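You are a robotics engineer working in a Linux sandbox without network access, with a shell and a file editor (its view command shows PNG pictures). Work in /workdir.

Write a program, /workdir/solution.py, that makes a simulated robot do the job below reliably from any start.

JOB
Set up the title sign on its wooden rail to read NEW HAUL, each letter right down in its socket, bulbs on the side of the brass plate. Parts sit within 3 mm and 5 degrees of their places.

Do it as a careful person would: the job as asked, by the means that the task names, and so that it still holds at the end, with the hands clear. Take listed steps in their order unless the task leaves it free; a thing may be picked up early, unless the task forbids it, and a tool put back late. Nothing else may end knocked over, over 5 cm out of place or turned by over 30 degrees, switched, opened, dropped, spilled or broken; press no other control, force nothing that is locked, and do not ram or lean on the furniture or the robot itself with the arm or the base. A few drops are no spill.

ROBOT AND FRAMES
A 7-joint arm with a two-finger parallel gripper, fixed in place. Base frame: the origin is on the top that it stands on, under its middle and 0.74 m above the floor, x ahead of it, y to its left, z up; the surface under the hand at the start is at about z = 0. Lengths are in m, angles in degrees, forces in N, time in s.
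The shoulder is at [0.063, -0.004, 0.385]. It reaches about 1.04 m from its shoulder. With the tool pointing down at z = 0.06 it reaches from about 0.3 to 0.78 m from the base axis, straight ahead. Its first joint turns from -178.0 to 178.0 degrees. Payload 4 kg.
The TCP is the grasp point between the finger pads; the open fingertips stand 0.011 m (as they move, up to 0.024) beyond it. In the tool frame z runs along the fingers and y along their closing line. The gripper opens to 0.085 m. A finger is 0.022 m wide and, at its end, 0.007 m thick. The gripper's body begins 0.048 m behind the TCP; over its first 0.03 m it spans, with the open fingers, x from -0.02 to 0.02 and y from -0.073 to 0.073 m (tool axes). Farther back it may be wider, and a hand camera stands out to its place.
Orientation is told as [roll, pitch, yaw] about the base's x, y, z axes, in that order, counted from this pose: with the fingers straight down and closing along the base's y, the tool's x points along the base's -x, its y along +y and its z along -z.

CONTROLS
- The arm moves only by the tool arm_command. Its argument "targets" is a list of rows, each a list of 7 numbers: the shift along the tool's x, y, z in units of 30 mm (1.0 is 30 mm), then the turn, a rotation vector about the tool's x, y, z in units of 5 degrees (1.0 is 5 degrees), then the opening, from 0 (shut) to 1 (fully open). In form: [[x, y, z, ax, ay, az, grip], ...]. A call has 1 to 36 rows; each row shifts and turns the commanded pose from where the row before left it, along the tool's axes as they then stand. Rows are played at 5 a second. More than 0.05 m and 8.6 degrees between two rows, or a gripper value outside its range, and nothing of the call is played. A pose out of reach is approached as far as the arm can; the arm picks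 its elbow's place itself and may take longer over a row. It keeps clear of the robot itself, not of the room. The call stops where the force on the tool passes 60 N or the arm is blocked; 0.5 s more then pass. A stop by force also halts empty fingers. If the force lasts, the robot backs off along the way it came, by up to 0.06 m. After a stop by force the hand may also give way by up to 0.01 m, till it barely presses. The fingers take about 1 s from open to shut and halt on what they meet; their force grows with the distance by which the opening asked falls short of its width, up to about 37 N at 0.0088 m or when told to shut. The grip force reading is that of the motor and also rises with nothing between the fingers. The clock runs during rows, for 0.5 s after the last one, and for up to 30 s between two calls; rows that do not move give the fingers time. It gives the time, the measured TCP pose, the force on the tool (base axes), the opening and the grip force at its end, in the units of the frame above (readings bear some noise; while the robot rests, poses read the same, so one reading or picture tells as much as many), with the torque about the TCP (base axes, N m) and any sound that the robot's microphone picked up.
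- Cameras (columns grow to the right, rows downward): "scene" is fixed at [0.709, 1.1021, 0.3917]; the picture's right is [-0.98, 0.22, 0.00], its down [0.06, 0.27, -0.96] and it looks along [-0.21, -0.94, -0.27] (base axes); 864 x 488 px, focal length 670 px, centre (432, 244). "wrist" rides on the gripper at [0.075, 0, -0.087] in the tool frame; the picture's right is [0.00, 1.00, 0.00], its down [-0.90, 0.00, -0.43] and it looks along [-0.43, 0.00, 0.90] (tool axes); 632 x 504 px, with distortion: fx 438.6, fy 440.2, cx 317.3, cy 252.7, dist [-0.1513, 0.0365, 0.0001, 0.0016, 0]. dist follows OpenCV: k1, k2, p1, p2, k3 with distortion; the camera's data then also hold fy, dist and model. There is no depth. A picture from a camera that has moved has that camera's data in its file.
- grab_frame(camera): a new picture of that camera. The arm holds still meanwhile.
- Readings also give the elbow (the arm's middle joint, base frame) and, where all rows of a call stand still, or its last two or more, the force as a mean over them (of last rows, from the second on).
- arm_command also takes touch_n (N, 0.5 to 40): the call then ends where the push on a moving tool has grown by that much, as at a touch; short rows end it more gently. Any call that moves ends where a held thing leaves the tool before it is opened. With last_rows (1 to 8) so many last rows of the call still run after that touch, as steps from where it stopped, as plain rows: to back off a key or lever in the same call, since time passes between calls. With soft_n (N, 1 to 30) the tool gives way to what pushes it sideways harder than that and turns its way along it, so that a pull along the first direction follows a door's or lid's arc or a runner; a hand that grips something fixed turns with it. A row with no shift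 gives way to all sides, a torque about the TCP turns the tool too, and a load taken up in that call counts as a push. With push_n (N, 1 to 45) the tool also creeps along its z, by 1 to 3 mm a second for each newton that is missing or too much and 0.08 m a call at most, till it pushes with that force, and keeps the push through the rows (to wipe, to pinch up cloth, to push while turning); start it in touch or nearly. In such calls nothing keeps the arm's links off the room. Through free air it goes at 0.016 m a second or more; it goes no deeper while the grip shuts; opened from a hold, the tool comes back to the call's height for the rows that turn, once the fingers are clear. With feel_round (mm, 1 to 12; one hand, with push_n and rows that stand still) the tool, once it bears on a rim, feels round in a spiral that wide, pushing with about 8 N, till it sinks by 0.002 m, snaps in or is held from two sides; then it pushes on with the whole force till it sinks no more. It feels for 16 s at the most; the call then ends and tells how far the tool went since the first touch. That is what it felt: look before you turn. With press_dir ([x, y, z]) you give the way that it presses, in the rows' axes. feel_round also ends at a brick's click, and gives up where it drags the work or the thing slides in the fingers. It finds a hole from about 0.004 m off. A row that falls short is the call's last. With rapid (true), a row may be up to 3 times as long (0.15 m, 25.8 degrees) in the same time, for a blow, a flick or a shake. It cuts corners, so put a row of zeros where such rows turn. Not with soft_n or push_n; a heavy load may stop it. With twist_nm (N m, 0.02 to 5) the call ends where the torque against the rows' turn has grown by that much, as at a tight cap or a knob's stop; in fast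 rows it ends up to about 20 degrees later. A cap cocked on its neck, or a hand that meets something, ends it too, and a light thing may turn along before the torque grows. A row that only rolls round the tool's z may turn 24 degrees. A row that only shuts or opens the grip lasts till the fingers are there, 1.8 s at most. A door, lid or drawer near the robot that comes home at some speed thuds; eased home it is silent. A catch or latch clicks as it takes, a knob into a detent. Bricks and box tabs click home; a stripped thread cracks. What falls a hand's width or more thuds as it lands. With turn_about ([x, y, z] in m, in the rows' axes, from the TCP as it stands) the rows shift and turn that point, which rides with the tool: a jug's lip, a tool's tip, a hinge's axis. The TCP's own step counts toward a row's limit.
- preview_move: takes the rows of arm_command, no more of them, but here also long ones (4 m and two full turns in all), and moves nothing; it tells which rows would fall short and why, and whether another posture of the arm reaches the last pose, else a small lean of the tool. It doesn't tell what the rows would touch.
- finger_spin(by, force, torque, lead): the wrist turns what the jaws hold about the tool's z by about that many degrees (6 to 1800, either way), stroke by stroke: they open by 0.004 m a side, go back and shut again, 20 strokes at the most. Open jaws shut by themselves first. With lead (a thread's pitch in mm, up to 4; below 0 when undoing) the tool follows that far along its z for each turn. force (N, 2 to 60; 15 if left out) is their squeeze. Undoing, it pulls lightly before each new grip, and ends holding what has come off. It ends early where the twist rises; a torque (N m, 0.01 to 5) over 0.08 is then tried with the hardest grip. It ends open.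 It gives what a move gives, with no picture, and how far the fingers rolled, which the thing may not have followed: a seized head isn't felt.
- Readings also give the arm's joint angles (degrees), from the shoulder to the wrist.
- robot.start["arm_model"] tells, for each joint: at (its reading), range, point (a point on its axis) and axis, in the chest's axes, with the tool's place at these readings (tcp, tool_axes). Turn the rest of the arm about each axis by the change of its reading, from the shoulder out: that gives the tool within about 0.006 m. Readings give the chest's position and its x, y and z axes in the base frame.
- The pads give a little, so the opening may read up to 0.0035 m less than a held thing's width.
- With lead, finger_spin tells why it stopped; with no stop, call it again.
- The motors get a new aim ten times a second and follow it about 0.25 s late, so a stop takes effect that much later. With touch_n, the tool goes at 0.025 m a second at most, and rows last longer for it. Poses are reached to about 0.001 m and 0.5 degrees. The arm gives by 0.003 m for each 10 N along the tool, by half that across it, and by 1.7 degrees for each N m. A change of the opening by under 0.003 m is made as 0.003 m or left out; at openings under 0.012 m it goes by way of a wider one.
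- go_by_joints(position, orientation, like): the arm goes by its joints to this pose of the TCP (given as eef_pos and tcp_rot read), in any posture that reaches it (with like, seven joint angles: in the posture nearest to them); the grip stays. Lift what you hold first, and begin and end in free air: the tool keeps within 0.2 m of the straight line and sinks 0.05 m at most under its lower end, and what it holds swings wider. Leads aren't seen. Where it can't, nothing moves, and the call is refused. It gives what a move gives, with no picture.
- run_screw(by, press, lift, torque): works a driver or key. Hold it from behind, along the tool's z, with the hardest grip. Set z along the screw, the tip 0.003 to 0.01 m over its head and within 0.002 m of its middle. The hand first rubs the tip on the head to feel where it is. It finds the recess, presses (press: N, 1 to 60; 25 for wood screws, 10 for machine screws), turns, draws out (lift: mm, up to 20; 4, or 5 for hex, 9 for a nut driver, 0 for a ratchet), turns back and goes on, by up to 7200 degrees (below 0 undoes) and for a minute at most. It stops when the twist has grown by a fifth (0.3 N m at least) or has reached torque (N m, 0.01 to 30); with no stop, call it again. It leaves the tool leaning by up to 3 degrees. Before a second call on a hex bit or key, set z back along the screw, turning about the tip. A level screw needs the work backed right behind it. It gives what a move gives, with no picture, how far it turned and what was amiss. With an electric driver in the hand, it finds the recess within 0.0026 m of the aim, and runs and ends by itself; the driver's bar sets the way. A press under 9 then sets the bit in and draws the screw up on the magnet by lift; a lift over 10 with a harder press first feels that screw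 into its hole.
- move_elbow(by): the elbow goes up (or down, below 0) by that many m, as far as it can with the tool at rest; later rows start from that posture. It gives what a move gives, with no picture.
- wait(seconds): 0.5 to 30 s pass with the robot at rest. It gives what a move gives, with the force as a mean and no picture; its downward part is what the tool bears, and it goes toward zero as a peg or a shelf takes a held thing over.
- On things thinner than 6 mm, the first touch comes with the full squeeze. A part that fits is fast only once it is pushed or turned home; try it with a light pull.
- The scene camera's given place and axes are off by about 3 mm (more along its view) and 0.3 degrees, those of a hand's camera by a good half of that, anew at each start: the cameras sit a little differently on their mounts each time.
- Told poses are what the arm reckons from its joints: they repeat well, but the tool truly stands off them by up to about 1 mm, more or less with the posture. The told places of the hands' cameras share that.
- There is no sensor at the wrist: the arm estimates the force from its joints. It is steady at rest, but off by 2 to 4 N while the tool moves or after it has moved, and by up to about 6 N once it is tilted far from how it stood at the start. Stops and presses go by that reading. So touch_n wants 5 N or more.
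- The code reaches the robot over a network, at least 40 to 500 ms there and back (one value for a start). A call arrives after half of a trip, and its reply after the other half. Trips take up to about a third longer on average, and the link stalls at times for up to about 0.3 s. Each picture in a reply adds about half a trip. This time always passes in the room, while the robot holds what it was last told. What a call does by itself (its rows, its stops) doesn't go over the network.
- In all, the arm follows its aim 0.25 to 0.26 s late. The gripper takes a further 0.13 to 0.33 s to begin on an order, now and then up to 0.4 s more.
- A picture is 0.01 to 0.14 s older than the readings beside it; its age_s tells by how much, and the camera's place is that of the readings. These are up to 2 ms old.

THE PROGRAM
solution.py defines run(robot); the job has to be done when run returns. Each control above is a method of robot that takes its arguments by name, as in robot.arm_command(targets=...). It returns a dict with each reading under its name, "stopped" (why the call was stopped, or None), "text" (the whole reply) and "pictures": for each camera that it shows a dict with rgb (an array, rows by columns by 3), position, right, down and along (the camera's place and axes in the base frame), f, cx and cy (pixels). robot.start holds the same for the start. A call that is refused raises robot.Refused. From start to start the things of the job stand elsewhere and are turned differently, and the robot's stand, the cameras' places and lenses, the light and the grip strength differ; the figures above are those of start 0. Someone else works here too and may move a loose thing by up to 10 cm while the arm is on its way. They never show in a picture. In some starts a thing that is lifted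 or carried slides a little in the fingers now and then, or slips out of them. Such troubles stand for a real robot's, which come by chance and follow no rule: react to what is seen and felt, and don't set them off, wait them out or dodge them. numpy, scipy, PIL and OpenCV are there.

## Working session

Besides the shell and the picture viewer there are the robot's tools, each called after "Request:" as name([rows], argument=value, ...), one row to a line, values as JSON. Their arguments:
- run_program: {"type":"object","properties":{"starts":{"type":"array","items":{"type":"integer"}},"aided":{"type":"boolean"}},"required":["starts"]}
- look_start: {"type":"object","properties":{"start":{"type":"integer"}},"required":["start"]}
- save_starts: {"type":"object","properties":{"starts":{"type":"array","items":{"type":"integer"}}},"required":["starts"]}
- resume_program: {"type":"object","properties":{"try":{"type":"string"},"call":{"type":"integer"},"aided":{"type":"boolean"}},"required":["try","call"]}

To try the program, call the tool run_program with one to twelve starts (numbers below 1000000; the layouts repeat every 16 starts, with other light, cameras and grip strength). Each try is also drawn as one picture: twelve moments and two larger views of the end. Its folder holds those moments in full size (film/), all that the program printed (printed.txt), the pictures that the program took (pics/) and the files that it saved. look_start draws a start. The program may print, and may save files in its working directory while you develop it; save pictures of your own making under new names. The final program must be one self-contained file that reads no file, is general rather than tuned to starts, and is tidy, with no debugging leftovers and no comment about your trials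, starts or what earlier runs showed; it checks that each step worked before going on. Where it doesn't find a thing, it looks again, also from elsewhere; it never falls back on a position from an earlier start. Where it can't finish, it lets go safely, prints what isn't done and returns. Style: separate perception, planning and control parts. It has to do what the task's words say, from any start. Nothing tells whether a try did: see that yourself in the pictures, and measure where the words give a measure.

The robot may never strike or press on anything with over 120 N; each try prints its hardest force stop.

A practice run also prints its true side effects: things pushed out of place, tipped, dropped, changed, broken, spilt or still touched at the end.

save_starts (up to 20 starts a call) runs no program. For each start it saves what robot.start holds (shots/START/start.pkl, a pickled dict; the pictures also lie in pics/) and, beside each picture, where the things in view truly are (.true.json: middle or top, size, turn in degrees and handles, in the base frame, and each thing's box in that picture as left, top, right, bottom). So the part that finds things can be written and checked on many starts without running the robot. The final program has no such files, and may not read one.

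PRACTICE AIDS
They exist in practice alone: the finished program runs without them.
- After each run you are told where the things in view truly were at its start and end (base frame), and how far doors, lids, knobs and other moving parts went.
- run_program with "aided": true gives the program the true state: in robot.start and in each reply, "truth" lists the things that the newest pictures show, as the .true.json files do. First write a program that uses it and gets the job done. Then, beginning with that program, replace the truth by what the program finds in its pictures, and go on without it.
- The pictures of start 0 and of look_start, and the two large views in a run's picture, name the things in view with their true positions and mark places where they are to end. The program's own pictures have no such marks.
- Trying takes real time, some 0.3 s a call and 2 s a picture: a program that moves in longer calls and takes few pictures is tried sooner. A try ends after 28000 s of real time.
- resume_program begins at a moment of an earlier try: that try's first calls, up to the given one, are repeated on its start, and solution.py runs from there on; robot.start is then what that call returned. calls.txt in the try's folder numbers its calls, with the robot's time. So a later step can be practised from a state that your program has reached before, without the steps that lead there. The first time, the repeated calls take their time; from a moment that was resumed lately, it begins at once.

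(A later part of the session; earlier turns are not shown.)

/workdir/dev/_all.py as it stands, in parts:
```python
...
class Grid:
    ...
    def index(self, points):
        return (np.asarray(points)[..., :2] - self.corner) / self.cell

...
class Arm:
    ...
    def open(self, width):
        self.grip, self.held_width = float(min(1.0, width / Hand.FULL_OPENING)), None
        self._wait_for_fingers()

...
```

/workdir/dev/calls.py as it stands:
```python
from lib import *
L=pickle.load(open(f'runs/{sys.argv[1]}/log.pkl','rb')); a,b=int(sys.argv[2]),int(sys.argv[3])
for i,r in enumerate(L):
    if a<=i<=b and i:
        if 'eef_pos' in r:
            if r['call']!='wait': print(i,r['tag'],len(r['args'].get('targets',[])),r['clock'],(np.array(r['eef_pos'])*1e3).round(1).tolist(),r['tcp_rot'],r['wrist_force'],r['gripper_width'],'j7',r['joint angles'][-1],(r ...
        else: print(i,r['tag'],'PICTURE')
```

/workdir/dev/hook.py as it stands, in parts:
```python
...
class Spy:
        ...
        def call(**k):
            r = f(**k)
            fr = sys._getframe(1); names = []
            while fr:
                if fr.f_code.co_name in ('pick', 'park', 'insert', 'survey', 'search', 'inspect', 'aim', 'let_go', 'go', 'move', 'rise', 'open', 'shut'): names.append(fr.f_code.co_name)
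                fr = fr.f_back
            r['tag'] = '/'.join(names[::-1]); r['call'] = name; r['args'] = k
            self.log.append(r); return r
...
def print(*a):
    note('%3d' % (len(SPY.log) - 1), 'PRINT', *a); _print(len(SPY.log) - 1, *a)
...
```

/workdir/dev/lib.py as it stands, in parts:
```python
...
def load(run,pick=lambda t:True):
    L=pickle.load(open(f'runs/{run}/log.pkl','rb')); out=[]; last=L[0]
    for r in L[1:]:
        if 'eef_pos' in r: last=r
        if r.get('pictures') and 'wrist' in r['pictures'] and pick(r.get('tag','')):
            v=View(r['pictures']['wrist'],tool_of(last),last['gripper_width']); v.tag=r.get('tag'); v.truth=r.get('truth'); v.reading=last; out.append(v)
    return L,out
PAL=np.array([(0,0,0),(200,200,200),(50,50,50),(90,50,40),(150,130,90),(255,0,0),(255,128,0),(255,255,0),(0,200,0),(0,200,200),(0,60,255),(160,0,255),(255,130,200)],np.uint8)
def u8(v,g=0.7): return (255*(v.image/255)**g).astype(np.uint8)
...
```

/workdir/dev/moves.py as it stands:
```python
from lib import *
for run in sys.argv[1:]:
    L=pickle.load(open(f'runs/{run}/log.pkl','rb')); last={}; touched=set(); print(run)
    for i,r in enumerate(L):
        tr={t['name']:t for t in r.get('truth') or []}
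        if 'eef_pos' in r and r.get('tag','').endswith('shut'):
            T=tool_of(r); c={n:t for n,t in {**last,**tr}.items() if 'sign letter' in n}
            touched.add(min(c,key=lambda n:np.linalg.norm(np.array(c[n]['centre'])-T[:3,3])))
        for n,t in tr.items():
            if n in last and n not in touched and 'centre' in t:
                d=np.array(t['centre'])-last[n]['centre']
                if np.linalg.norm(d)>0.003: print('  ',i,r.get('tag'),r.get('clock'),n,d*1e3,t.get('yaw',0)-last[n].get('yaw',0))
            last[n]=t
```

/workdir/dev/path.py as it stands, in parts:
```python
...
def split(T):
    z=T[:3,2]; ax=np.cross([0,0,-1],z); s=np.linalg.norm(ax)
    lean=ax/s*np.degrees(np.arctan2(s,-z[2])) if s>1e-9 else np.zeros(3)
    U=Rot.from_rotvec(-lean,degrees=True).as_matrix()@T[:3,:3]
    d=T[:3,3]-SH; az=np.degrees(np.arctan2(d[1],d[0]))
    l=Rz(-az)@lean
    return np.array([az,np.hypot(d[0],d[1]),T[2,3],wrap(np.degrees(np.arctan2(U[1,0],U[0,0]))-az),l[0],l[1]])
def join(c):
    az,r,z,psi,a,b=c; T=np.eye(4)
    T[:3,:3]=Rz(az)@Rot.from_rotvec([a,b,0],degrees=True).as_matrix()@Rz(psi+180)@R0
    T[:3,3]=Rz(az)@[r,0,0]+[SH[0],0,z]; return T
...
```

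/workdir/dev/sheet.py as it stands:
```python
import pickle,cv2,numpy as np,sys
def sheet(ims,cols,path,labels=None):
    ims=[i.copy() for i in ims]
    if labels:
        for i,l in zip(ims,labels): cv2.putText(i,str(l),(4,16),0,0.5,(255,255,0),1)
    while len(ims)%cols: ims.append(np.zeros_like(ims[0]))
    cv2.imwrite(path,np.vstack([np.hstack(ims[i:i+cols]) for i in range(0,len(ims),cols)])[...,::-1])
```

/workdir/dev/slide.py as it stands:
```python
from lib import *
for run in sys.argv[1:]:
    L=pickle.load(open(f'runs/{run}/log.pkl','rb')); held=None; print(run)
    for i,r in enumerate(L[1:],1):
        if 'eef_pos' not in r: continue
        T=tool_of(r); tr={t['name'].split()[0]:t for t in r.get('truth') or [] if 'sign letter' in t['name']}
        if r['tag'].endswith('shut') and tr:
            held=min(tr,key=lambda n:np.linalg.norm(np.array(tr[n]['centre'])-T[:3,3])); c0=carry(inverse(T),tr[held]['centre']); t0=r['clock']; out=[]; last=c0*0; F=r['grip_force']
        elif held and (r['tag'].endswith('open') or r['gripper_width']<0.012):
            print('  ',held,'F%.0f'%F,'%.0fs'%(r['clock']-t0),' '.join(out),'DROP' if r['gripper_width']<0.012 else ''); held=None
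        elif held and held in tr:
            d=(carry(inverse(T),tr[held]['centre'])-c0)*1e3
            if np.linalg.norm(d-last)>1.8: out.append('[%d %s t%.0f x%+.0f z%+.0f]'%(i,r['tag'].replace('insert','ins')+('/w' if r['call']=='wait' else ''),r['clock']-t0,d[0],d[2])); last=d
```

Request:
run_program(starts=[16,17,18,19], aided=true)

```text
start 16: the program ran to its end; ended at 1766 s after 820 calls; force stops 0; side effects: none; picture: runs/014_start16/film.png
truly, at the start (base frame, m): sign rail middle [0.644, 0.265, 0.015], turned -138.0 degrees; red sign letter middle [0.364, 0.189, 0.036], turned 31.0 degrees; orange sign letter middle [0.563, 0.314, 0.036], turned -138.0 degrees; yellow sign letter middle [0.712, 0.215, 0.036], turned -107.0 degrees; green sign letter middle [0.557, 0.036, 0.036], turned -41.0 degrees; teal sign letter middle [0.777, 0.273, 0.036], turned 34.0 degrees; blue sign letter middle [0.541, 0.424, 0.036], turned -29.0 degrees; purple sign letter middle [0.506, 0.351, 0.036], turned 114.0 degrees; pink sign letter middle [0.484, 0.23, 0.036], turned -120.0 degrees
truly, at the end (base frame, m): sign rail middle [0.643, 0.265, 0.015], turned -137.0 degrees; red sign letter middle [0.773, 0.385, 0.054], turned -138.0 degrees; orange sign letter middle [0.734, 0.348, 0.054], turned -137.0 degrees; yellow sign letter middle [0.694, 0.312, 0.054], turned -137.0 degrees; green sign letter middle [0.632, 0.256, 0.054], turned -138.0 degrees; teal sign letter middle [0.592, 0.219, 0.054], turned -137.0 degrees; blue sign letter middle [0.552, 0.182, 0.054], turned -138.0 degrees; purple sign letter middle [0.512, 0.146, 0.054], turned -138.0 degrees; pink sign letter middle [0.484, 0.23, 0.036], turned -120.0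 degrees; grey sign letter middle [0.658, 0.12, 0.036], turned -130.0 degrees; shock mount middle [0.382, 0.071, 0.022], turned -135.0 degrees; microphone stem middle [0.301, 0.032, 0.023], turned -135.0 degrees; microphone body middle [0.414, -0.053, 0.046], turned -135.0 degrees; sign leaflet middle [0.838, 0.073, 0.133], turned -130.0 degrees
29 N: DROPPED
65 N: it slipped out of the fingers
92 N: it is not where it was
154 N: it slipped out of the fingers
237 N: it slipped out of the fingers
287 N: it is not where it was
457 U: DROPPED
601 N: it slipped out of the fingers
650 N: it is not where it was
698 N: it is not where it was
820 The sign reads NEW HAUL.
calls 821 clock 1765.4 cpu 324

start 17: the program ran to its end; ended at 3341 s after 1527 calls; force stops 0; side effects: none; picture: runs/014_start17/film.png
truly, at the start (base frame, m): sign rail middle [0.555, 0.151, 0.015], turned -135.0 degrees; red sign letter middle [0.313, 0.197, 0.036], turned 31.0 degrees; orange sign letter middle [0.395, 0.283, 0.036], turned 8.0 degrees; yellow sign letter middle [0.661, 0.096, 0.036], turned 107.0 degrees; green sign letter middle [0.518, -0.004, 0.036], turned -168.0 degrees; teal sign letter middle [0.779, 0.318, 0.036], turned 97.0 degrees; blue sign letter middle [0.655, 0.409, 0.036], turned 20.0 degrees; purple sign letter middle [0.534, 0.288, 0.036], turned -176.0 degrees
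truly, at the end (base frame, m): sign rail middle [0.555, 0.151, 0.015], turned -135.0 degrees; red sign letter middle [0.68, 0.276, 0.054], turned -135.0 degrees; orange sign letter middle [0.642, 0.238, 0.054], turned -135.0 degrees; yellow sign letter middle [0.603, 0.2, 0.054], turned -135.0 degrees; green sign letter middle [0.544, 0.14, 0.054], turned -135.0 degrees; teal sign letter middle [0.543, 0.382, 0.017], turned -60.0 degrees; blue sign letter middle [0.467, 0.064, 0.054], turned -135.0 degrees; purple sign letter middle [0.429, 0.026, 0.054], turned -135.0 degrees; pink sign letter middle [0.414, 0.159, 0.036], turned -120.0 degrees; shock mount middle [0.311, 0.0, 0.022], turned -135.0 degrees; grey sign letter middle [0.584, 0.053, 0.036], turned -128.0 degrees; microphone stem middle [0.23, -0.039, 0.023], turned -135.0 degrees; microphone body middle [0.343, -0.124, 0.046], turned -135.0 degrees; microphone capsule middle [0.159, -0.081, 0.009], turned -135.0 degrees
truly, parts that move: light switch rocker turns from -7 (shut) to 7 (open) degrees: 7 at the start, 7 to 7 on the way, 7 at the end
26 N: DROPPED
174 W: DROPPED
356 A: DROPPED
380 A: it is not where it was
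538 A: it is not where it was
563 A: it is not where it was
589 U: it slipped out of the fingers
622 U: it slipped out of the fingers
708 U: it slipped out of the fingers
778 L: it slipped out of the fingers
813 L: it slipped out of the fingers
1010 A: it is not where it was
1034 A: it is not where it was
1060 A: it is not where it was
1084 A: it is not where it was
1112 A: it is not where it was
1137 A: it is not where it was
1165 A: it is not where it was
1190 A: it is not where it was
1217 A: it is not where it was
1241 A: it is not where it was
1276 A: it is not where it was
1300 A: it is not where it was
1328 A: it is not where it was
1354 A: it is not where it was
1380 A: it is not where it was
1405 A: it is not where it was
1432 A: it is not where it was
1456 A: it is not where it was
1482 A: it is not where it was
1507 A: it is not where it was
1527 Not done: A
calls 1528 clock 3340.9 cpu 783

start 18: the program ran to its end; ended at 2243 s after 962 calls; force stops 0; side effects: sign m tipped; sign m was pushed out of place; picture: runs/014_start18/film.png
truly, at the start (base frame, m): sign rail middle [0.528, 0.097, 0.015], turned -136.0 degrees; red sign letter middle [0.288, 0.011, 0.036], turned 23.0 degrees; orange sign letter middle [0.442, 0.253, 0.036], turned -92.0 degrees; yellow sign letter middle [0.582, 0.004, 0.036], turned 157.0 degrees; green sign letter middle [0.445, -0.14, 0.036], turned -125.0 degrees; teal sign letter middle [0.694, 0.146, 0.036], turned -152.0 degrees; blue sign letter middle [0.519, 0.315, 0.036], turned -75.0 degrees; purple sign letter middle [0.345, 0.178, 0.036], turned -73.0 degrees; pink sign letter middle [0.343, 0.088, 0.036], turned -120.0 degrees
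truly, at the end (base frame, m): sign rail middle [0.527, 0.097, 0.015], turned -135.0 degrees; red sign letter middle [0.653, 0.221, 0.054], turned -136.0 degrees; orange sign letter middle [0.549, 0.282, 0.036], turned 120.0 degrees; yellow sign letter middle [0.576, 0.146, 0.054], turned -135.0 degrees; green sign letter middle [0.516, 0.086, 0.054], turned -135.0 degrees; teal sign letter middle [0.478, 0.048, 0.054], turned -136.0 degrees; blue sign letter middle [0.439, 0.011, 0.054], turned -136.0 degrees; purple sign letter middle [0.401, -0.027, 0.054], turned -135.0 degrees; pink sign letter middle [0.284, 0.114, 0.011], turned -98.0 degrees; grey sign letter middle [0.52, -0.017, 0.036], turned -121.0 degrees; shock mount middle [0.24, -0.071, 0.022], turned -135.0 degrees; microphone stem middle [0.159, -0.11, 0.023], turned -135.0 degrees; microphone body middle [0.272, -0.195, 0.046], turned -135.0 degrees; sign leaflet middle [0.678, -0.112, 0.133], turned -135.0 degrees
truly, parts that move: light switch rocker turns from -7 (shut) to 7 (open) degrees: 7 at the start, 7 to 7 on the way, 7 at the end
27 N: DROPPED
148 E: DROPPED
243 W: DROPPED
267 W: it is not where it was
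406 H: DROPPED
432 H: it is not where it was
507 H: it is not where it was
814 E: it caught on the socket's rim
834 E: it caught on the socket's rim
859 E: it caught on the socket's rim
880 E: it caught on the socket's rim
888 E: something nearby has moved
903 E: something nearby has moved
918 E: something nearby has moved
962 Not done: E
calls 963 clock 2242.3 cpu 312

start 19: the program ran to its end; ended at 1625 s after 791 calls; force stops 0; side effects: none; picture: runs/014_start19/film.png
truly, at the start (base frame, m): sign rail middle [0.493, 0.129, 0.015], turned -136.0 degrees; red sign letter middle [0.276, 0.124, 0.036], turned 24.0 degrees; orange sign letter middle [0.416, 0.256, 0.036], turned 6.0 degrees; yellow sign letter middle [0.536, 0.064, 0.036], turned -132.0 degrees; green sign letter middle [0.404, -0.109, 0.036], turned 19.0 degrees; teal sign letter middle [0.648, 0.085, 0.036], turned 12.0 degrees; blue sign letter middle [0.512, 0.358, 0.036], turned -71.0 degrees; purple sign letter middle [0.481, 0.233, 0.036], turned -161.0 degrees; grey sign letter middle [0.516, -0.021, 0.036], turned -130.0 degrees; sign leaflet middle [0.683, -0.088, 0.133], turned -133.0 degrees; pink sign letter middle [0.343, 0.088, 0.036], turned -120.0 degrees; shock mount middle [0.24, -0.071, 0.022], turned -135.0 degrees; microphone body middle [0.272, -0.195, 0.046], turned -135.0 degrees
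truly, at the end (base frame, m): sign rail middle [0.493, 0.128, 0.015], turned -136.0 degrees; red sign letter middle [0.621, 0.251, 0.054], turned -136.0 degrees; orange sign letter middle [0.582, 0.214, 0.054], turned -136.0 degrees; yellow sign letter middle [0.543, 0.176, 0.054], turned -136.0 degrees; green sign letter middle [0.483, 0.117, 0.054], turned -135.0 degrees; teal sign letter middle [0.443, 0.08, 0.054], turned -136.0 degrees; blue sign letter middle [0.405, 0.042, 0.054], turned -136.0 degrees; purple sign letter middle [0.366, 0.005, 0.054], turned -136.0 degrees; pink sign letter middle [0.343, 0.088, 0.036], turned -120.0 degrees; grey sign letter middle [0.516, -0.021, 0.036], turned -130.0 degrees; shock mount middle [0.24, -0.071, 0.022], turned -135.0 degrees; microphone stem middle [0.159, -0.11, 0.023], turned -135.0 degrees; microphone body middle [0.272, -0.195, 0.046], turned -135.0 degrees
27 N: DROPPED
94 N: it is not where it was
118 N: it is not where it was
166 N: it is not where it was
274 E: DROPPED
456 A: DROPPED
605 L: DROPPED
791 The sign reads NEW HAUL.
calls 792 clock 1625.0 cpu 296
```

```bash
cd /workdir && cat > dev/story.py <<'E'
import sys,re
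run=sys.argv[1]; a,b=(int(sys.argv[2]),int(sys.argv[3])) if len(sys.argv)>3 else (0,9999); out=[]
for line in open(f'runs/{run}/notes.txt'):
    w=line.split(); n=int(w[0])
    if not a<=n<=b: continue
    if w[1]=='plan_transfer':
        if w[3]=='NONE': out.append(f'\n{n} {w[2]} none')
        else: out.append(f'\n{n} {w[2]} {"seat" if w[4]=="True" else "park"} c{w[6]} o{w[-1]}')
    elif w[1]=='plan_drag': out.append('drag '+' '.join(w[3:6]))
    elif w[1]=='PRINT': out.append(f'!{n} '+' '.join(w[3:])[:22])
    elif w[1] in('track_letter','find_held'):
        m=[float(x) for x in re.findall(r'moved \[(.*)\]',line)[0].split()]; d=sum(x*x for x in m[:3])**.5; r=sum(x*x for x in m[3:])**.5
        if float(w[4])<.75 or float(w[6])<.7 or d>4.5 or r>4: out.append(f'{w[1][:1] if w[1][0]=="t" else "h"}{n}({w[4]},{w[6]},{d:.0f}mm,{r:.0f}d)')
    elif w[1]=='find_fallen': out.append('F'+('-' if w[3]=='None' else f'({w[4]},{w[6]},z{w[-4]})'))
print(' '.join(out))
E
python dev/story.py 014_start16 0 800 | cut -c1-230
```

```text
10 N seat c1.6 o40 !29 DROPPED F(0.95,0.86,z18.9) 
48 N park c0.7 o40 t56(0.69,0.82,2mm,2d) h62(0.71,0.82,3mm,4d) !65 it slipped out of the  F(0.79,0.93,z12.8) 
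84 N park c1.1 o68 t89(0.42,0.93,2mm,1d) t92(0.47,0.74,1mm,2d) !92 it is not where it was F(0.82,0.93,z12.6) 
114 N park c1.5 o68 
137 N park c1.0 o68 !154 it slipped out of the  F(0.93,0.88,z12.6) 
174 N park c1.1 o61 
196 N park c0.9 o68 
220 N seat c1.7 o40 !237 it slipped out of the  F(0.89,0.88,z24.2) 
256 N park c2.0 o83 t263(0.95,0.67,1mm,1d) 
279 N park c0.5 o40 t284(0.58,0.96,4mm,1d) t287(0.66,0.74,1mm,1d) !287 it is not where it was 
297 E seat c1.5 o40 h311(0.90,0.90,45mm,47d) h318(1.00,0.92,46mm,47d) 
335 W seat c0.2 o40 
365 H seat c0.0 o40 h387(0.89,0.68,0mm,0d) F(0.99,0.92,z-1.3) 
407 A seat c0.9 o40 
437 U seat c0.2 o40 !457 DROPPED F(0.94,0.95,z-1.4) 
476 U seat c0.4 o40 h494(1.00,0.85,2mm,4d) h503(0.96,0.61,2mm,1d) 
505 L seat c0.4 o40 F(0.91,0.89,z23.4) 
561 N park c0.5 o40 
583 N seat c1.7 o40 !601 it slipped out of the  F(0.88,0.89,z14.6) 
622 N park c2.2 o61 drag move [-31.1 -115.9 t626(0.84,0.89,7mm,2d) F(0.92,0.81,z13.1) 
646 N park c0.9 o68 t650(0.31,0.84,3mm,4d) !650 it is not where it was F(0.90,0.85,z13.6) 
669 N park c0.9 o68 t674(0.86,0.74,4mm,5d) h683(0.52,0.88,1mm,0d) h689(0.54,0.88,2mm,0d) 
693 N park c0.9 o68 t698(0.09,0.90,4mm,4d) !698 it is not where it was F(0.82,0.88,z12.8) 
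717 N park c1.2 o68 t722(0.71,0.83,4mm,2d) h731(0.58,0.67,3mm,3d) 
742 N seat c4.6 o40 h765(0.86,0.52,0mm,0d) 
777 N seat c1.6 o40 h797(0.96,0.92,5mm,3d) h800(0.86,0.58,0mm,0d)
```

```bash
cd /workdir && cat > dev/show.py <<'E'
from lib import *
# show.py RUN call[k]... : crops of pictures; k adds kinds
L,V=load(sys.argv[1]); idx=[i for i,r in enumerate(L) if i and r.get('pictures') and 'wrist' in r['pictures']]
ims=[]
for c in sys.argv[2:]:
    v=V[idx.index(int(c.rstrip('k')))]; ims+=[u8(v)[70:470,156:556].copy()]+([PAL[v.kinds][70:470,156:556].copy()] if c.endswith('k') else [])
    cv2.putText(ims[-1],c,(5,25),0,.8,(255,255,255),2)
sheet(ims,4,'v/a.png')
E
python dev/show.py 014_start16 92k 698k 56 62 287k; python dev/calls.py 014_start16 56 66 | cut -c1-130; python dev/slide.py 014_start16 | grep red | cut -c1-200
```

```text
56 pick PICTURE
57 pick/move 1 125.4 [507.3, 366.7, 97.8] [1.6, 8.1, -63.0] [0.2, 0.7, 0.8] 0.04 j7 82.8 
58 pick 6 127.9 [507.9, 366.2, 51.4] [1.5, 8.0, -62.5] [-0.4, 0.6, 1.1] 0.04 j7 83.4 
59 pick/shut 3 129.8 [508.1, 366.3, 51.8] [1.6, 8.1, -62.5] [-0.3, 0.8, 1.4] 0.018 j7 83.4 
60 pick/rise 5 131.4 [508.1, 366.1, 91.9] [1.6, 8.0, -62.5] [-0.3, -0.6, -2.0] 0.018 j7 82.7 
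62 pick PICTURE
63 park/go 3 135.6 [507.8, 366.0, 160.0] [1.6, 8.0, -62.5] [-0.1, -0.3, -0.8] 0.018 j7 82.9 
64 park/go 21 138.1 [383.0, 312.9, 159.9] [-5.9, -19.0, -67.4] [0.5, 0.2, -0.5] 0.0 j7 53.2 stopped in row 10: the held thing left
65 park/go/open 3 140.0 [382.9, 312.7, 159.7] [-5.9, -19.1, -67.3] [0.1, 0.1, -0.5] 0.0299 j7 53.3 
66 survey/go 11 142.8 [458.1, 325.6, 407.2] [0.2, 3.3, -26.3] [-0.5, 0.3, -0.3] 0.0299 j7 112.4 
   red F34 12s [26 ins/go t6 x+1 z+3] [27 ins/go t9 x+1 z+8] 
   red F34 8s  DROP
   red F34 28s  
   red F33 10s [153 park/go t7 x+43 z+61] 
   red F33 19s  
   red F33 24s  
   red F34 8s  DROP
   red F34 26s  
   red F34 23s  
   red F34 16s  DROP
   red F34 28s  
   red F34 33s  
   red F34 57s [758 ins/go t13 x+0 z+3] [775 park t55 x+8 z+17] 
   red F34 47s [792 ins/go t14 x-1 z+2] 
```

View /workdir/v/a.png

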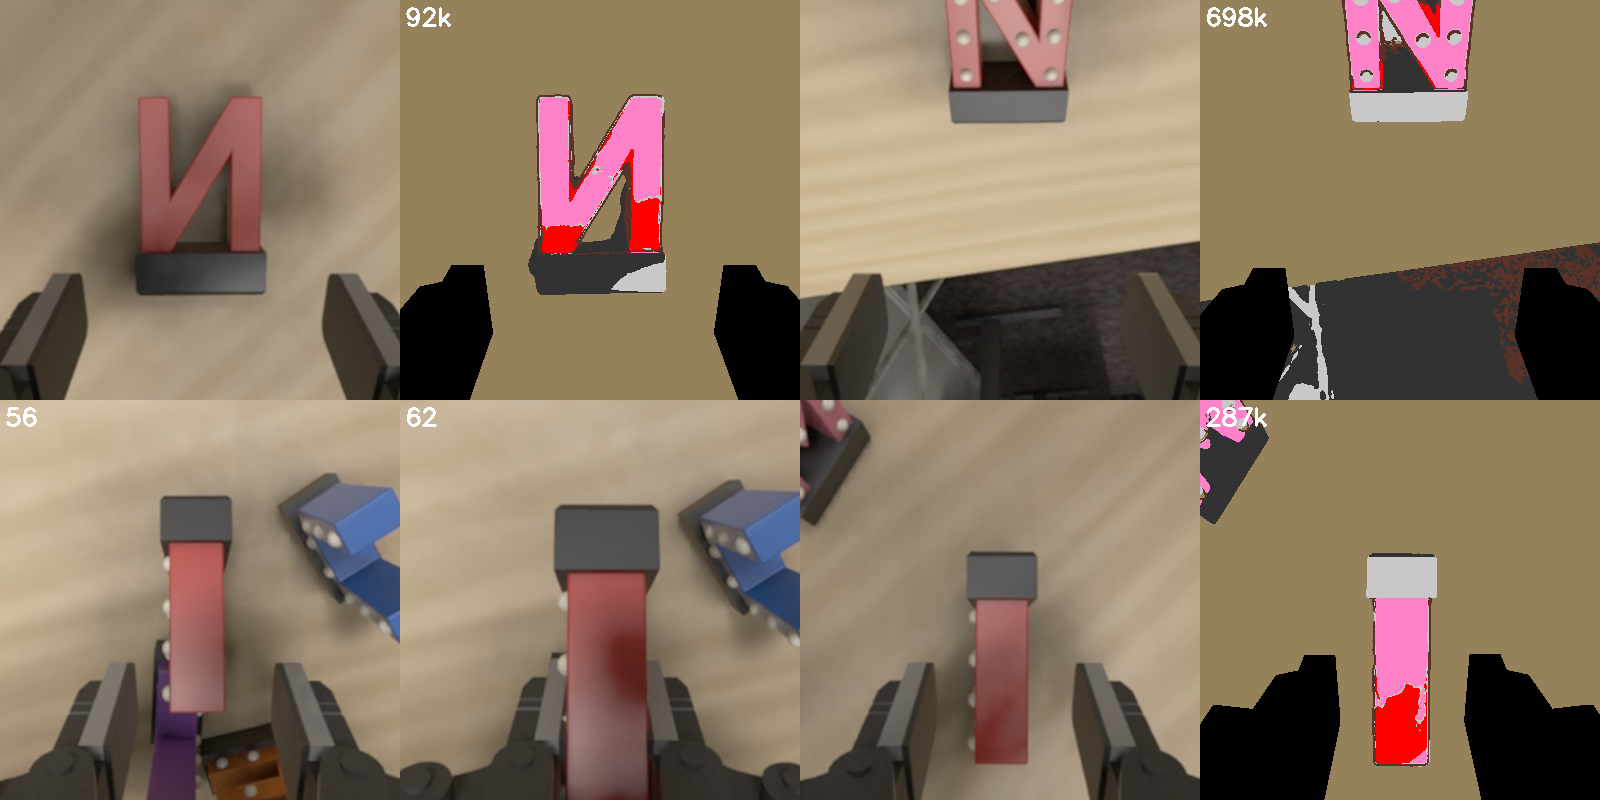

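```bash
cd /workdir && python dev/story.py 014_start17 0 1120 | cut -c1-200 | grep -v "seat c... o40 $"; python dev/show.py 014_start17 380k 538k 1010k 1034k
```

```text
9 N seat c0.5 o40 !26 DROPPED F(0.92,0.93,z23.4) 
45 N park c2.1 o83 t53(0.92,0.66,1mm,1d) h59(0.97,0.79,15mm,10d) 
68 N park c0.5 o40 
154 W seat c0.4 o40 !174 DROPPED F(0.84,0.85,z12.4) 
193 W park c2.3 o56 drag move [60.0 103.9 t202(0.72,0.83,2mm,1d) F(0.96,0.92,z11.1) 
217 W park c0.9 o68 
241 W park c0.9 o68 
264 W seat c0.0 o40 h285(0.99,0.98,8mm,5d) 
296 H seat c0.0 o40 F(1.00,0.96,z-2.2) 
339 A seat c2.2 o40 !356 DROPPED F(0.94,0.85,z26.4) 
375 A park c2.3 o42 !380 it is not where it was F(0.94,0.84,z26.5) 
400 A park c1.2 o42 
423 A park c0.7 o40 t427(0.93,0.63,6mm,1d) t430(0.94,0.64,2mm,4d) h436(0.97,0.88,6mm,15d) 
445 A park c0.7 o40 t449(0.92,0.61,5mm,2d) t452(0.94,0.61,2mm,4d) h458(0.97,0.94,7mm,15d) 
466 A park c0.7 o40 t470(0.92,0.61,6mm,2d) t473(0.95,0.63,2mm,4d) h479(0.95,0.73,6mm,7d) h484(0.96,0.80,2mm,8d) 
488 A park c0.7 o40 t492(0.92,0.62,7mm,2d) t495(0.94,0.66,2mm,4d) h501(0.97,0.89,8mm,15d) 
509 A park c0.7 o40 t513(0.92,0.62,5mm,2d) t516(0.93,0.56,2mm,2d) h522(0.96,0.83,7mm,17d) 
531 A park c0.7 o40 t535(0.92,0.63,6mm,1d) t538(0.93,0.53,1mm,2d) !538 it is not where it was F(0.90,0.92,z26.7) 
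558 A park c1.6 o42 !563 it is not where it was 
572 U seat c0.0 o40 !589 it slipped out of the  F(0.97,0.94,z10.9) 
608 U park c1.1 o68 !622 it slipped out of the  F(0.97,0.93,z10.8) 
646 U park c2.6 o68 
670 U park c0.9 o68 t675(0.95,0.80,2mm,5d) 
694 U seat c0.3 o40 !708 it slipped out of the  F(0.97,0.94,z-1.7) 
728 U seat c0.6 o40 h756(0.97,0.62,1mm,0d) 
758 L seat c0.5 o40 !778 it slipped out of the  F(0.99,0.97,z-1.6) 
797 L seat c0.9 o40 !813 it slipped out of the  F(0.89,0.88,z12.3) 
832 L park c0.9 o68 
857 L park c1.0 o68 
881 L park c0.9 o68 t886(1.00,0.87,2mm,5d) 
904 L park c0.9 o68 t909(0.99,0.88,2mm,5d) 
927 L park c0.9 o68 t932(0.99,0.89,2mm,5d) 
950 L seat c1.4 o40 F(0.90,0.91,z26.9) 
1003 A park c1.9 o42 t1007(1.00,0.87,3mm,4d) t1010(0.00,0.82,1mm,4d) !1010 it is not where it was F(0.90,0.92,z26.8) 
1030 A park c3.3 o42 !1034 it is not where it was F(0.91,0.91,z26.8) 
1053 A park c3.5 o42 !1060 it is not where it was F(0.91,0.90,z26.6) 
1080 A park c4.9 o42 !1084 it is not where it was F(0.90,0.91,z26.6) 
1105 A park c5.0 o42 t1112(0.00,0.84,2mm,4d) !1112 it is not where it was
```

View /workdir/v/a.png

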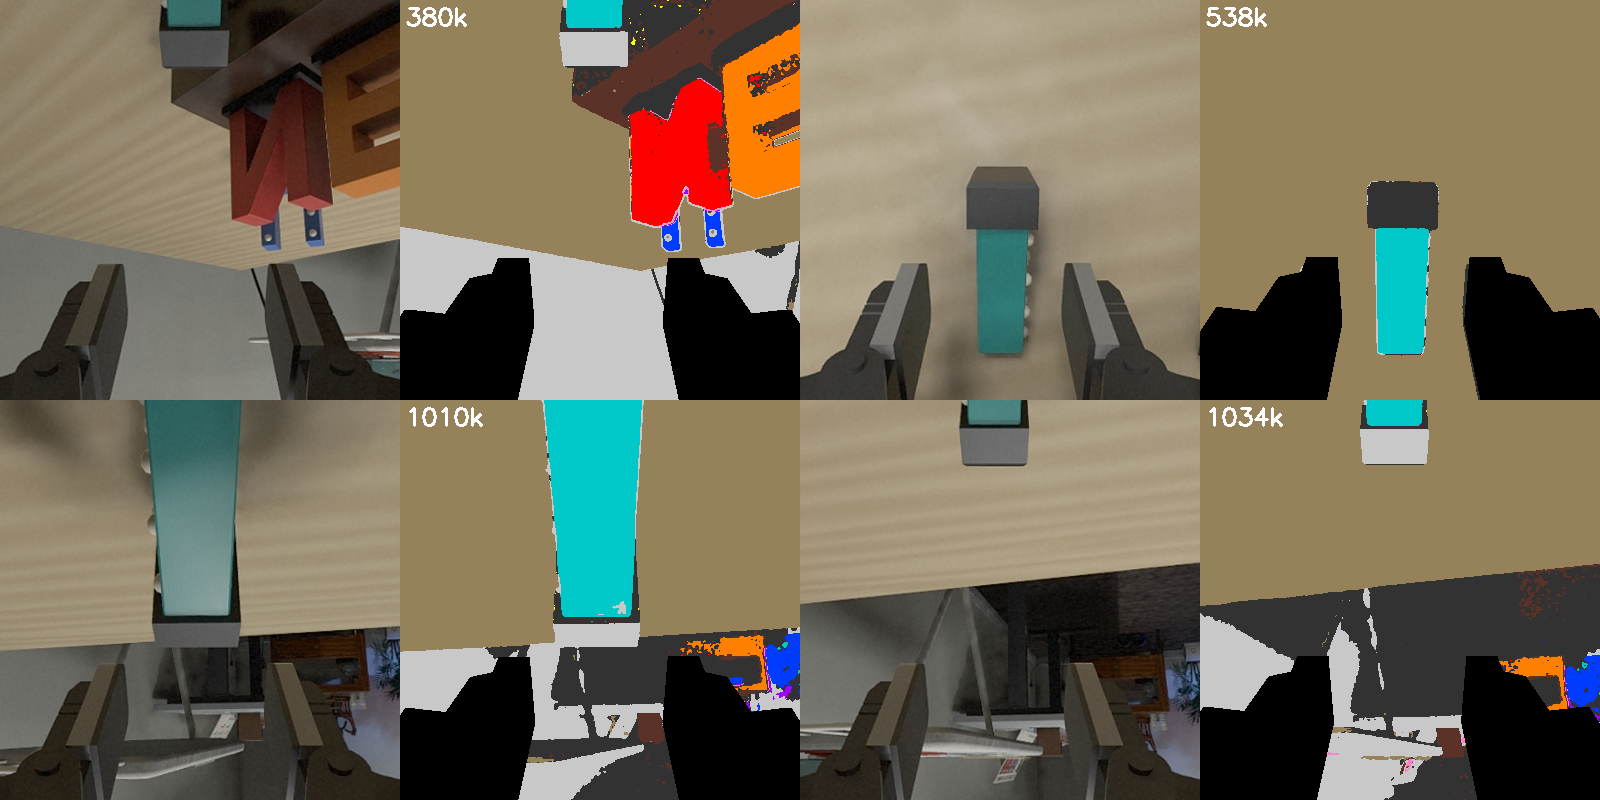

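```bash
cd /workdir && python dev/story.py 014_start18 | cut -c1-220 | grep -v "seat c... o40 $"; python dev/story.py 014_start19 | cut -c1-200 | grep -v "seat c... o40 $"; python dev/moves.py 014_start18 014_start17| cut -c1-120; grep -A12 "^7[89]. plan_transfer E" runs/014_start18/notes.txt | cut -c1-130; grep "find_at_socket E" runs/014_start18/notes.txt | tail -4| cut -c1-150
```

```text
10 N seat c1.6 o40 !27 DROPPED F(0.94,0.92,z10.8) 
47 N park c2.2 o61 
71 N park c0.9 o68 
129 E seat c0.0 o40 !148 DROPPED F(0.95,0.89,z10.1) 
167 E park c2.7 o68 
223 W seat c0.1 o40 !243 DROPPED F(0.98,0.96,z8.8) 
263 W none drag move [-70.7 -70.7 t267(0.03,1.00,2mm,1d) !267 it is not where it was F(0.98,0.94,z8.6) 
287 W park c1.4 o68 
309 W park c1.0 o68 
332 W park c1.0 o68 
387 H seat c1.0 o40 !406 DROPPED F(0.95,0.87,z22.7) 
425 H park c1.9 o42 t432(0.66,0.66,1mm,0d) !432 it is not where it was F(0.96,0.83,z22.9) 
451 H park c0.9 o40 t458(0.76,0.65,1mm,0d) h469(0.72,0.79,10mm,2d) 
473 H park c0.7 o40 h495(0.62,0.78,3mm,6d) 
499 H park c0.5 o40 t504(0.77,0.84,10mm,3d) t507(0.74,0.68,1mm,2d) !507 it is not where it was F(0.95,0.86,z22.7) 
527 H park c1.2 o40 h546(0.65,0.86,1mm,1d) 
550 H seat c0.6 o40 h580(0.93,0.68,0mm,0d) 
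685 N seat c0.0 o40 h707(0.84,0.67,0mm,0d) h713(0.79,0.54,0mm,0d) 
715 E seat c0.0 o40 h743(0.87,0.53,1mm,1d) 
786 E seat c0.0 o40 h814(0.90,0.56,22mm,21d) !814 it caught on the socke h820(0.91,0.80,23mm,22d) h834(0.88,0.95,43mm,34d) !834 it caught on the socke h842(1.00,0.92,43mm,35d) h859(0.90,0.56,19mm,16d) !859 it caught on t

10 N seat c1.4 o40 !27 DROPPED F(0.94,0.89,z13.1) 
46 N none drag move [52.0 30.0 F(0.92,0.91,z13.6) 
68 N none drag move [52.0 30.0 F(0.90,0.95,z12.8) 
90 N park c0.9 o68 t94(0.10,0.90,4mm,2d) !94 it is not where it was F(0.91,0.94,z13.1) 
114 N park c2.4 o68 t118(0.05,0.96,4mm,1d) !118 it is not where it was F(0.92,0.94,z13.2) 
138 N park c3.0 o68 
161 N park c0.9 o68 t166(0.11,0.89,5mm,4d) !166 it is not where it was F(0.94,0.96,z14.3) 
186 N park c0.9 o68 h200(0.55,0.81,3mm,2d) h206(0.45,0.67,0mm,0d) 
210 N park c0.9 o68 t215(0.88,0.96,6mm,2d) 
233 N park c0.9 o68 
256 E seat c0.0 o40 !274 DROPPED F(0.93,0.95,z25.7) 
294 E park c0.7 o40 
319 E park c0.9 o40 h334(0.96,0.77,6mm,3d) h340(0.87,0.90,5mm,3d) 
344 E seat c0.3 o40 t351(0.91,0.88,6mm,0d) 
439 A seat c0.1 o40 !456 DROPPED F(0.89,0.81,z30.1) 
476 A park c2.2 o40 h489(0.98,0.64,11mm,7d) h494(0.99,0.95,10mm,6d) 
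498 A park c0.7 o40 t503(1.00,0.74,6mm,6d) t506(0.98,0.58,4mm,2d) h512(0.85,0.93,5mm,9d) 
521 A seat c1.1 o40 t527(1.00,0.89,5mm,1d) 
553 U seat c0.5 o40 h567(0.72,0.62,0mm,0d) 
583 L seat c0.9 o40 h599(0.99,0.68,3mm,10d) !605 DROPPED F(0.98,0.94,z0.6) 
624 L park c1.1 o40 h643(0.94,0.93,6mm,8d) 
647 L seat c1.2 o40 F(0.96,0.94,z13.6) 
700 N park c0.9 o68 
722 N park c0.9 o68 
746 N seat c0.3 o40 h777(0.95,0.64,0mm,0d) !791 sign reads NEW HAUL.
014_start18
   27 insert/go/open 64.5 pink sign letter [-59.  26. -25.] 22.0
   406 insert/go/open 947.3 grey sign letter [4. 4. 0.] 9.0
014_start17
   206  434.8 grey sign letter [-2.  3.  0.] 5.0
786 plan_transfer E seat True cost 0.0 hold [0.0 0.0 -57.0 0.0 0.0 0.0] roll 0 open 40
791 track_letter E ov 1.00 sup 0.96 shown 0.6 bulbs 0 lead 0 at [613.6 182.4 16.3 0.4 -0.6 -135.4] moved [3.4 -0.7 -0.1 -0.0 0.0 -
794 track_letter E ov 1.00 sup 0.99 shown 0.7 bulbs 0 lead 0 at [613.2 182.1 16.6 0.4 -0.6 -135.5] moved [0.5 -0.1 0.3 -0.0 -0.0 -
800 find_held E ov 0.96 sup 0.91 moved [-0.3 -0.9 -0.2 0.1 -0.1 0.1]
805 find_held E ov 0.87 sup 0.90 moved [0.1 -0.0 0.2 -0.0 -0.2 0.0]
805 refit_rail sup 0.98 moved [1.9 1.9 -0.7 0.0 -0.0 -0.2]
808 find_held E ov 0.79 sup 0.74 moved [-0.0 0.0 -0.3 -0.0 0.1 -0.0]
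808 refit_rail sup 0.98 moved [-0.2 0.0 -1.5 0.1 -0.1 0.1]
814 find_held E ov 0.90 sup 0.56 moved [-22.3 0.5 1.3 0.1 21.0 -0.2]
814 PRINT E: it caught on the socket's rim
820 find_held E ov 0.91 sup 0.80 moved [21.6 -0.6 6.4 -0.2 -21.6 0.1]
820 refit_rail sup 1.00 moved [-0.0 0.4 0.3 0.0 -0.0 0.1]
825 find_held E ov 0.87 sup 0.94 moved [-0.3 0.0 0.5 -0.0 0.4 -0.0]
167 find_at_socket E None
685 find_at_socket E ov 0.98 sup 0.93 shown 2.7 bulbs 17 lead 23 at [617.1 183.5 16.2 0.5 -0.9 -135.1]
786 find_at_socket E ov 0.98 sup 0.92 shown 2.7 bulbs 17 lead 22 at [616.5 184.3 16.4 0.4 -0.7 -135.3]
```

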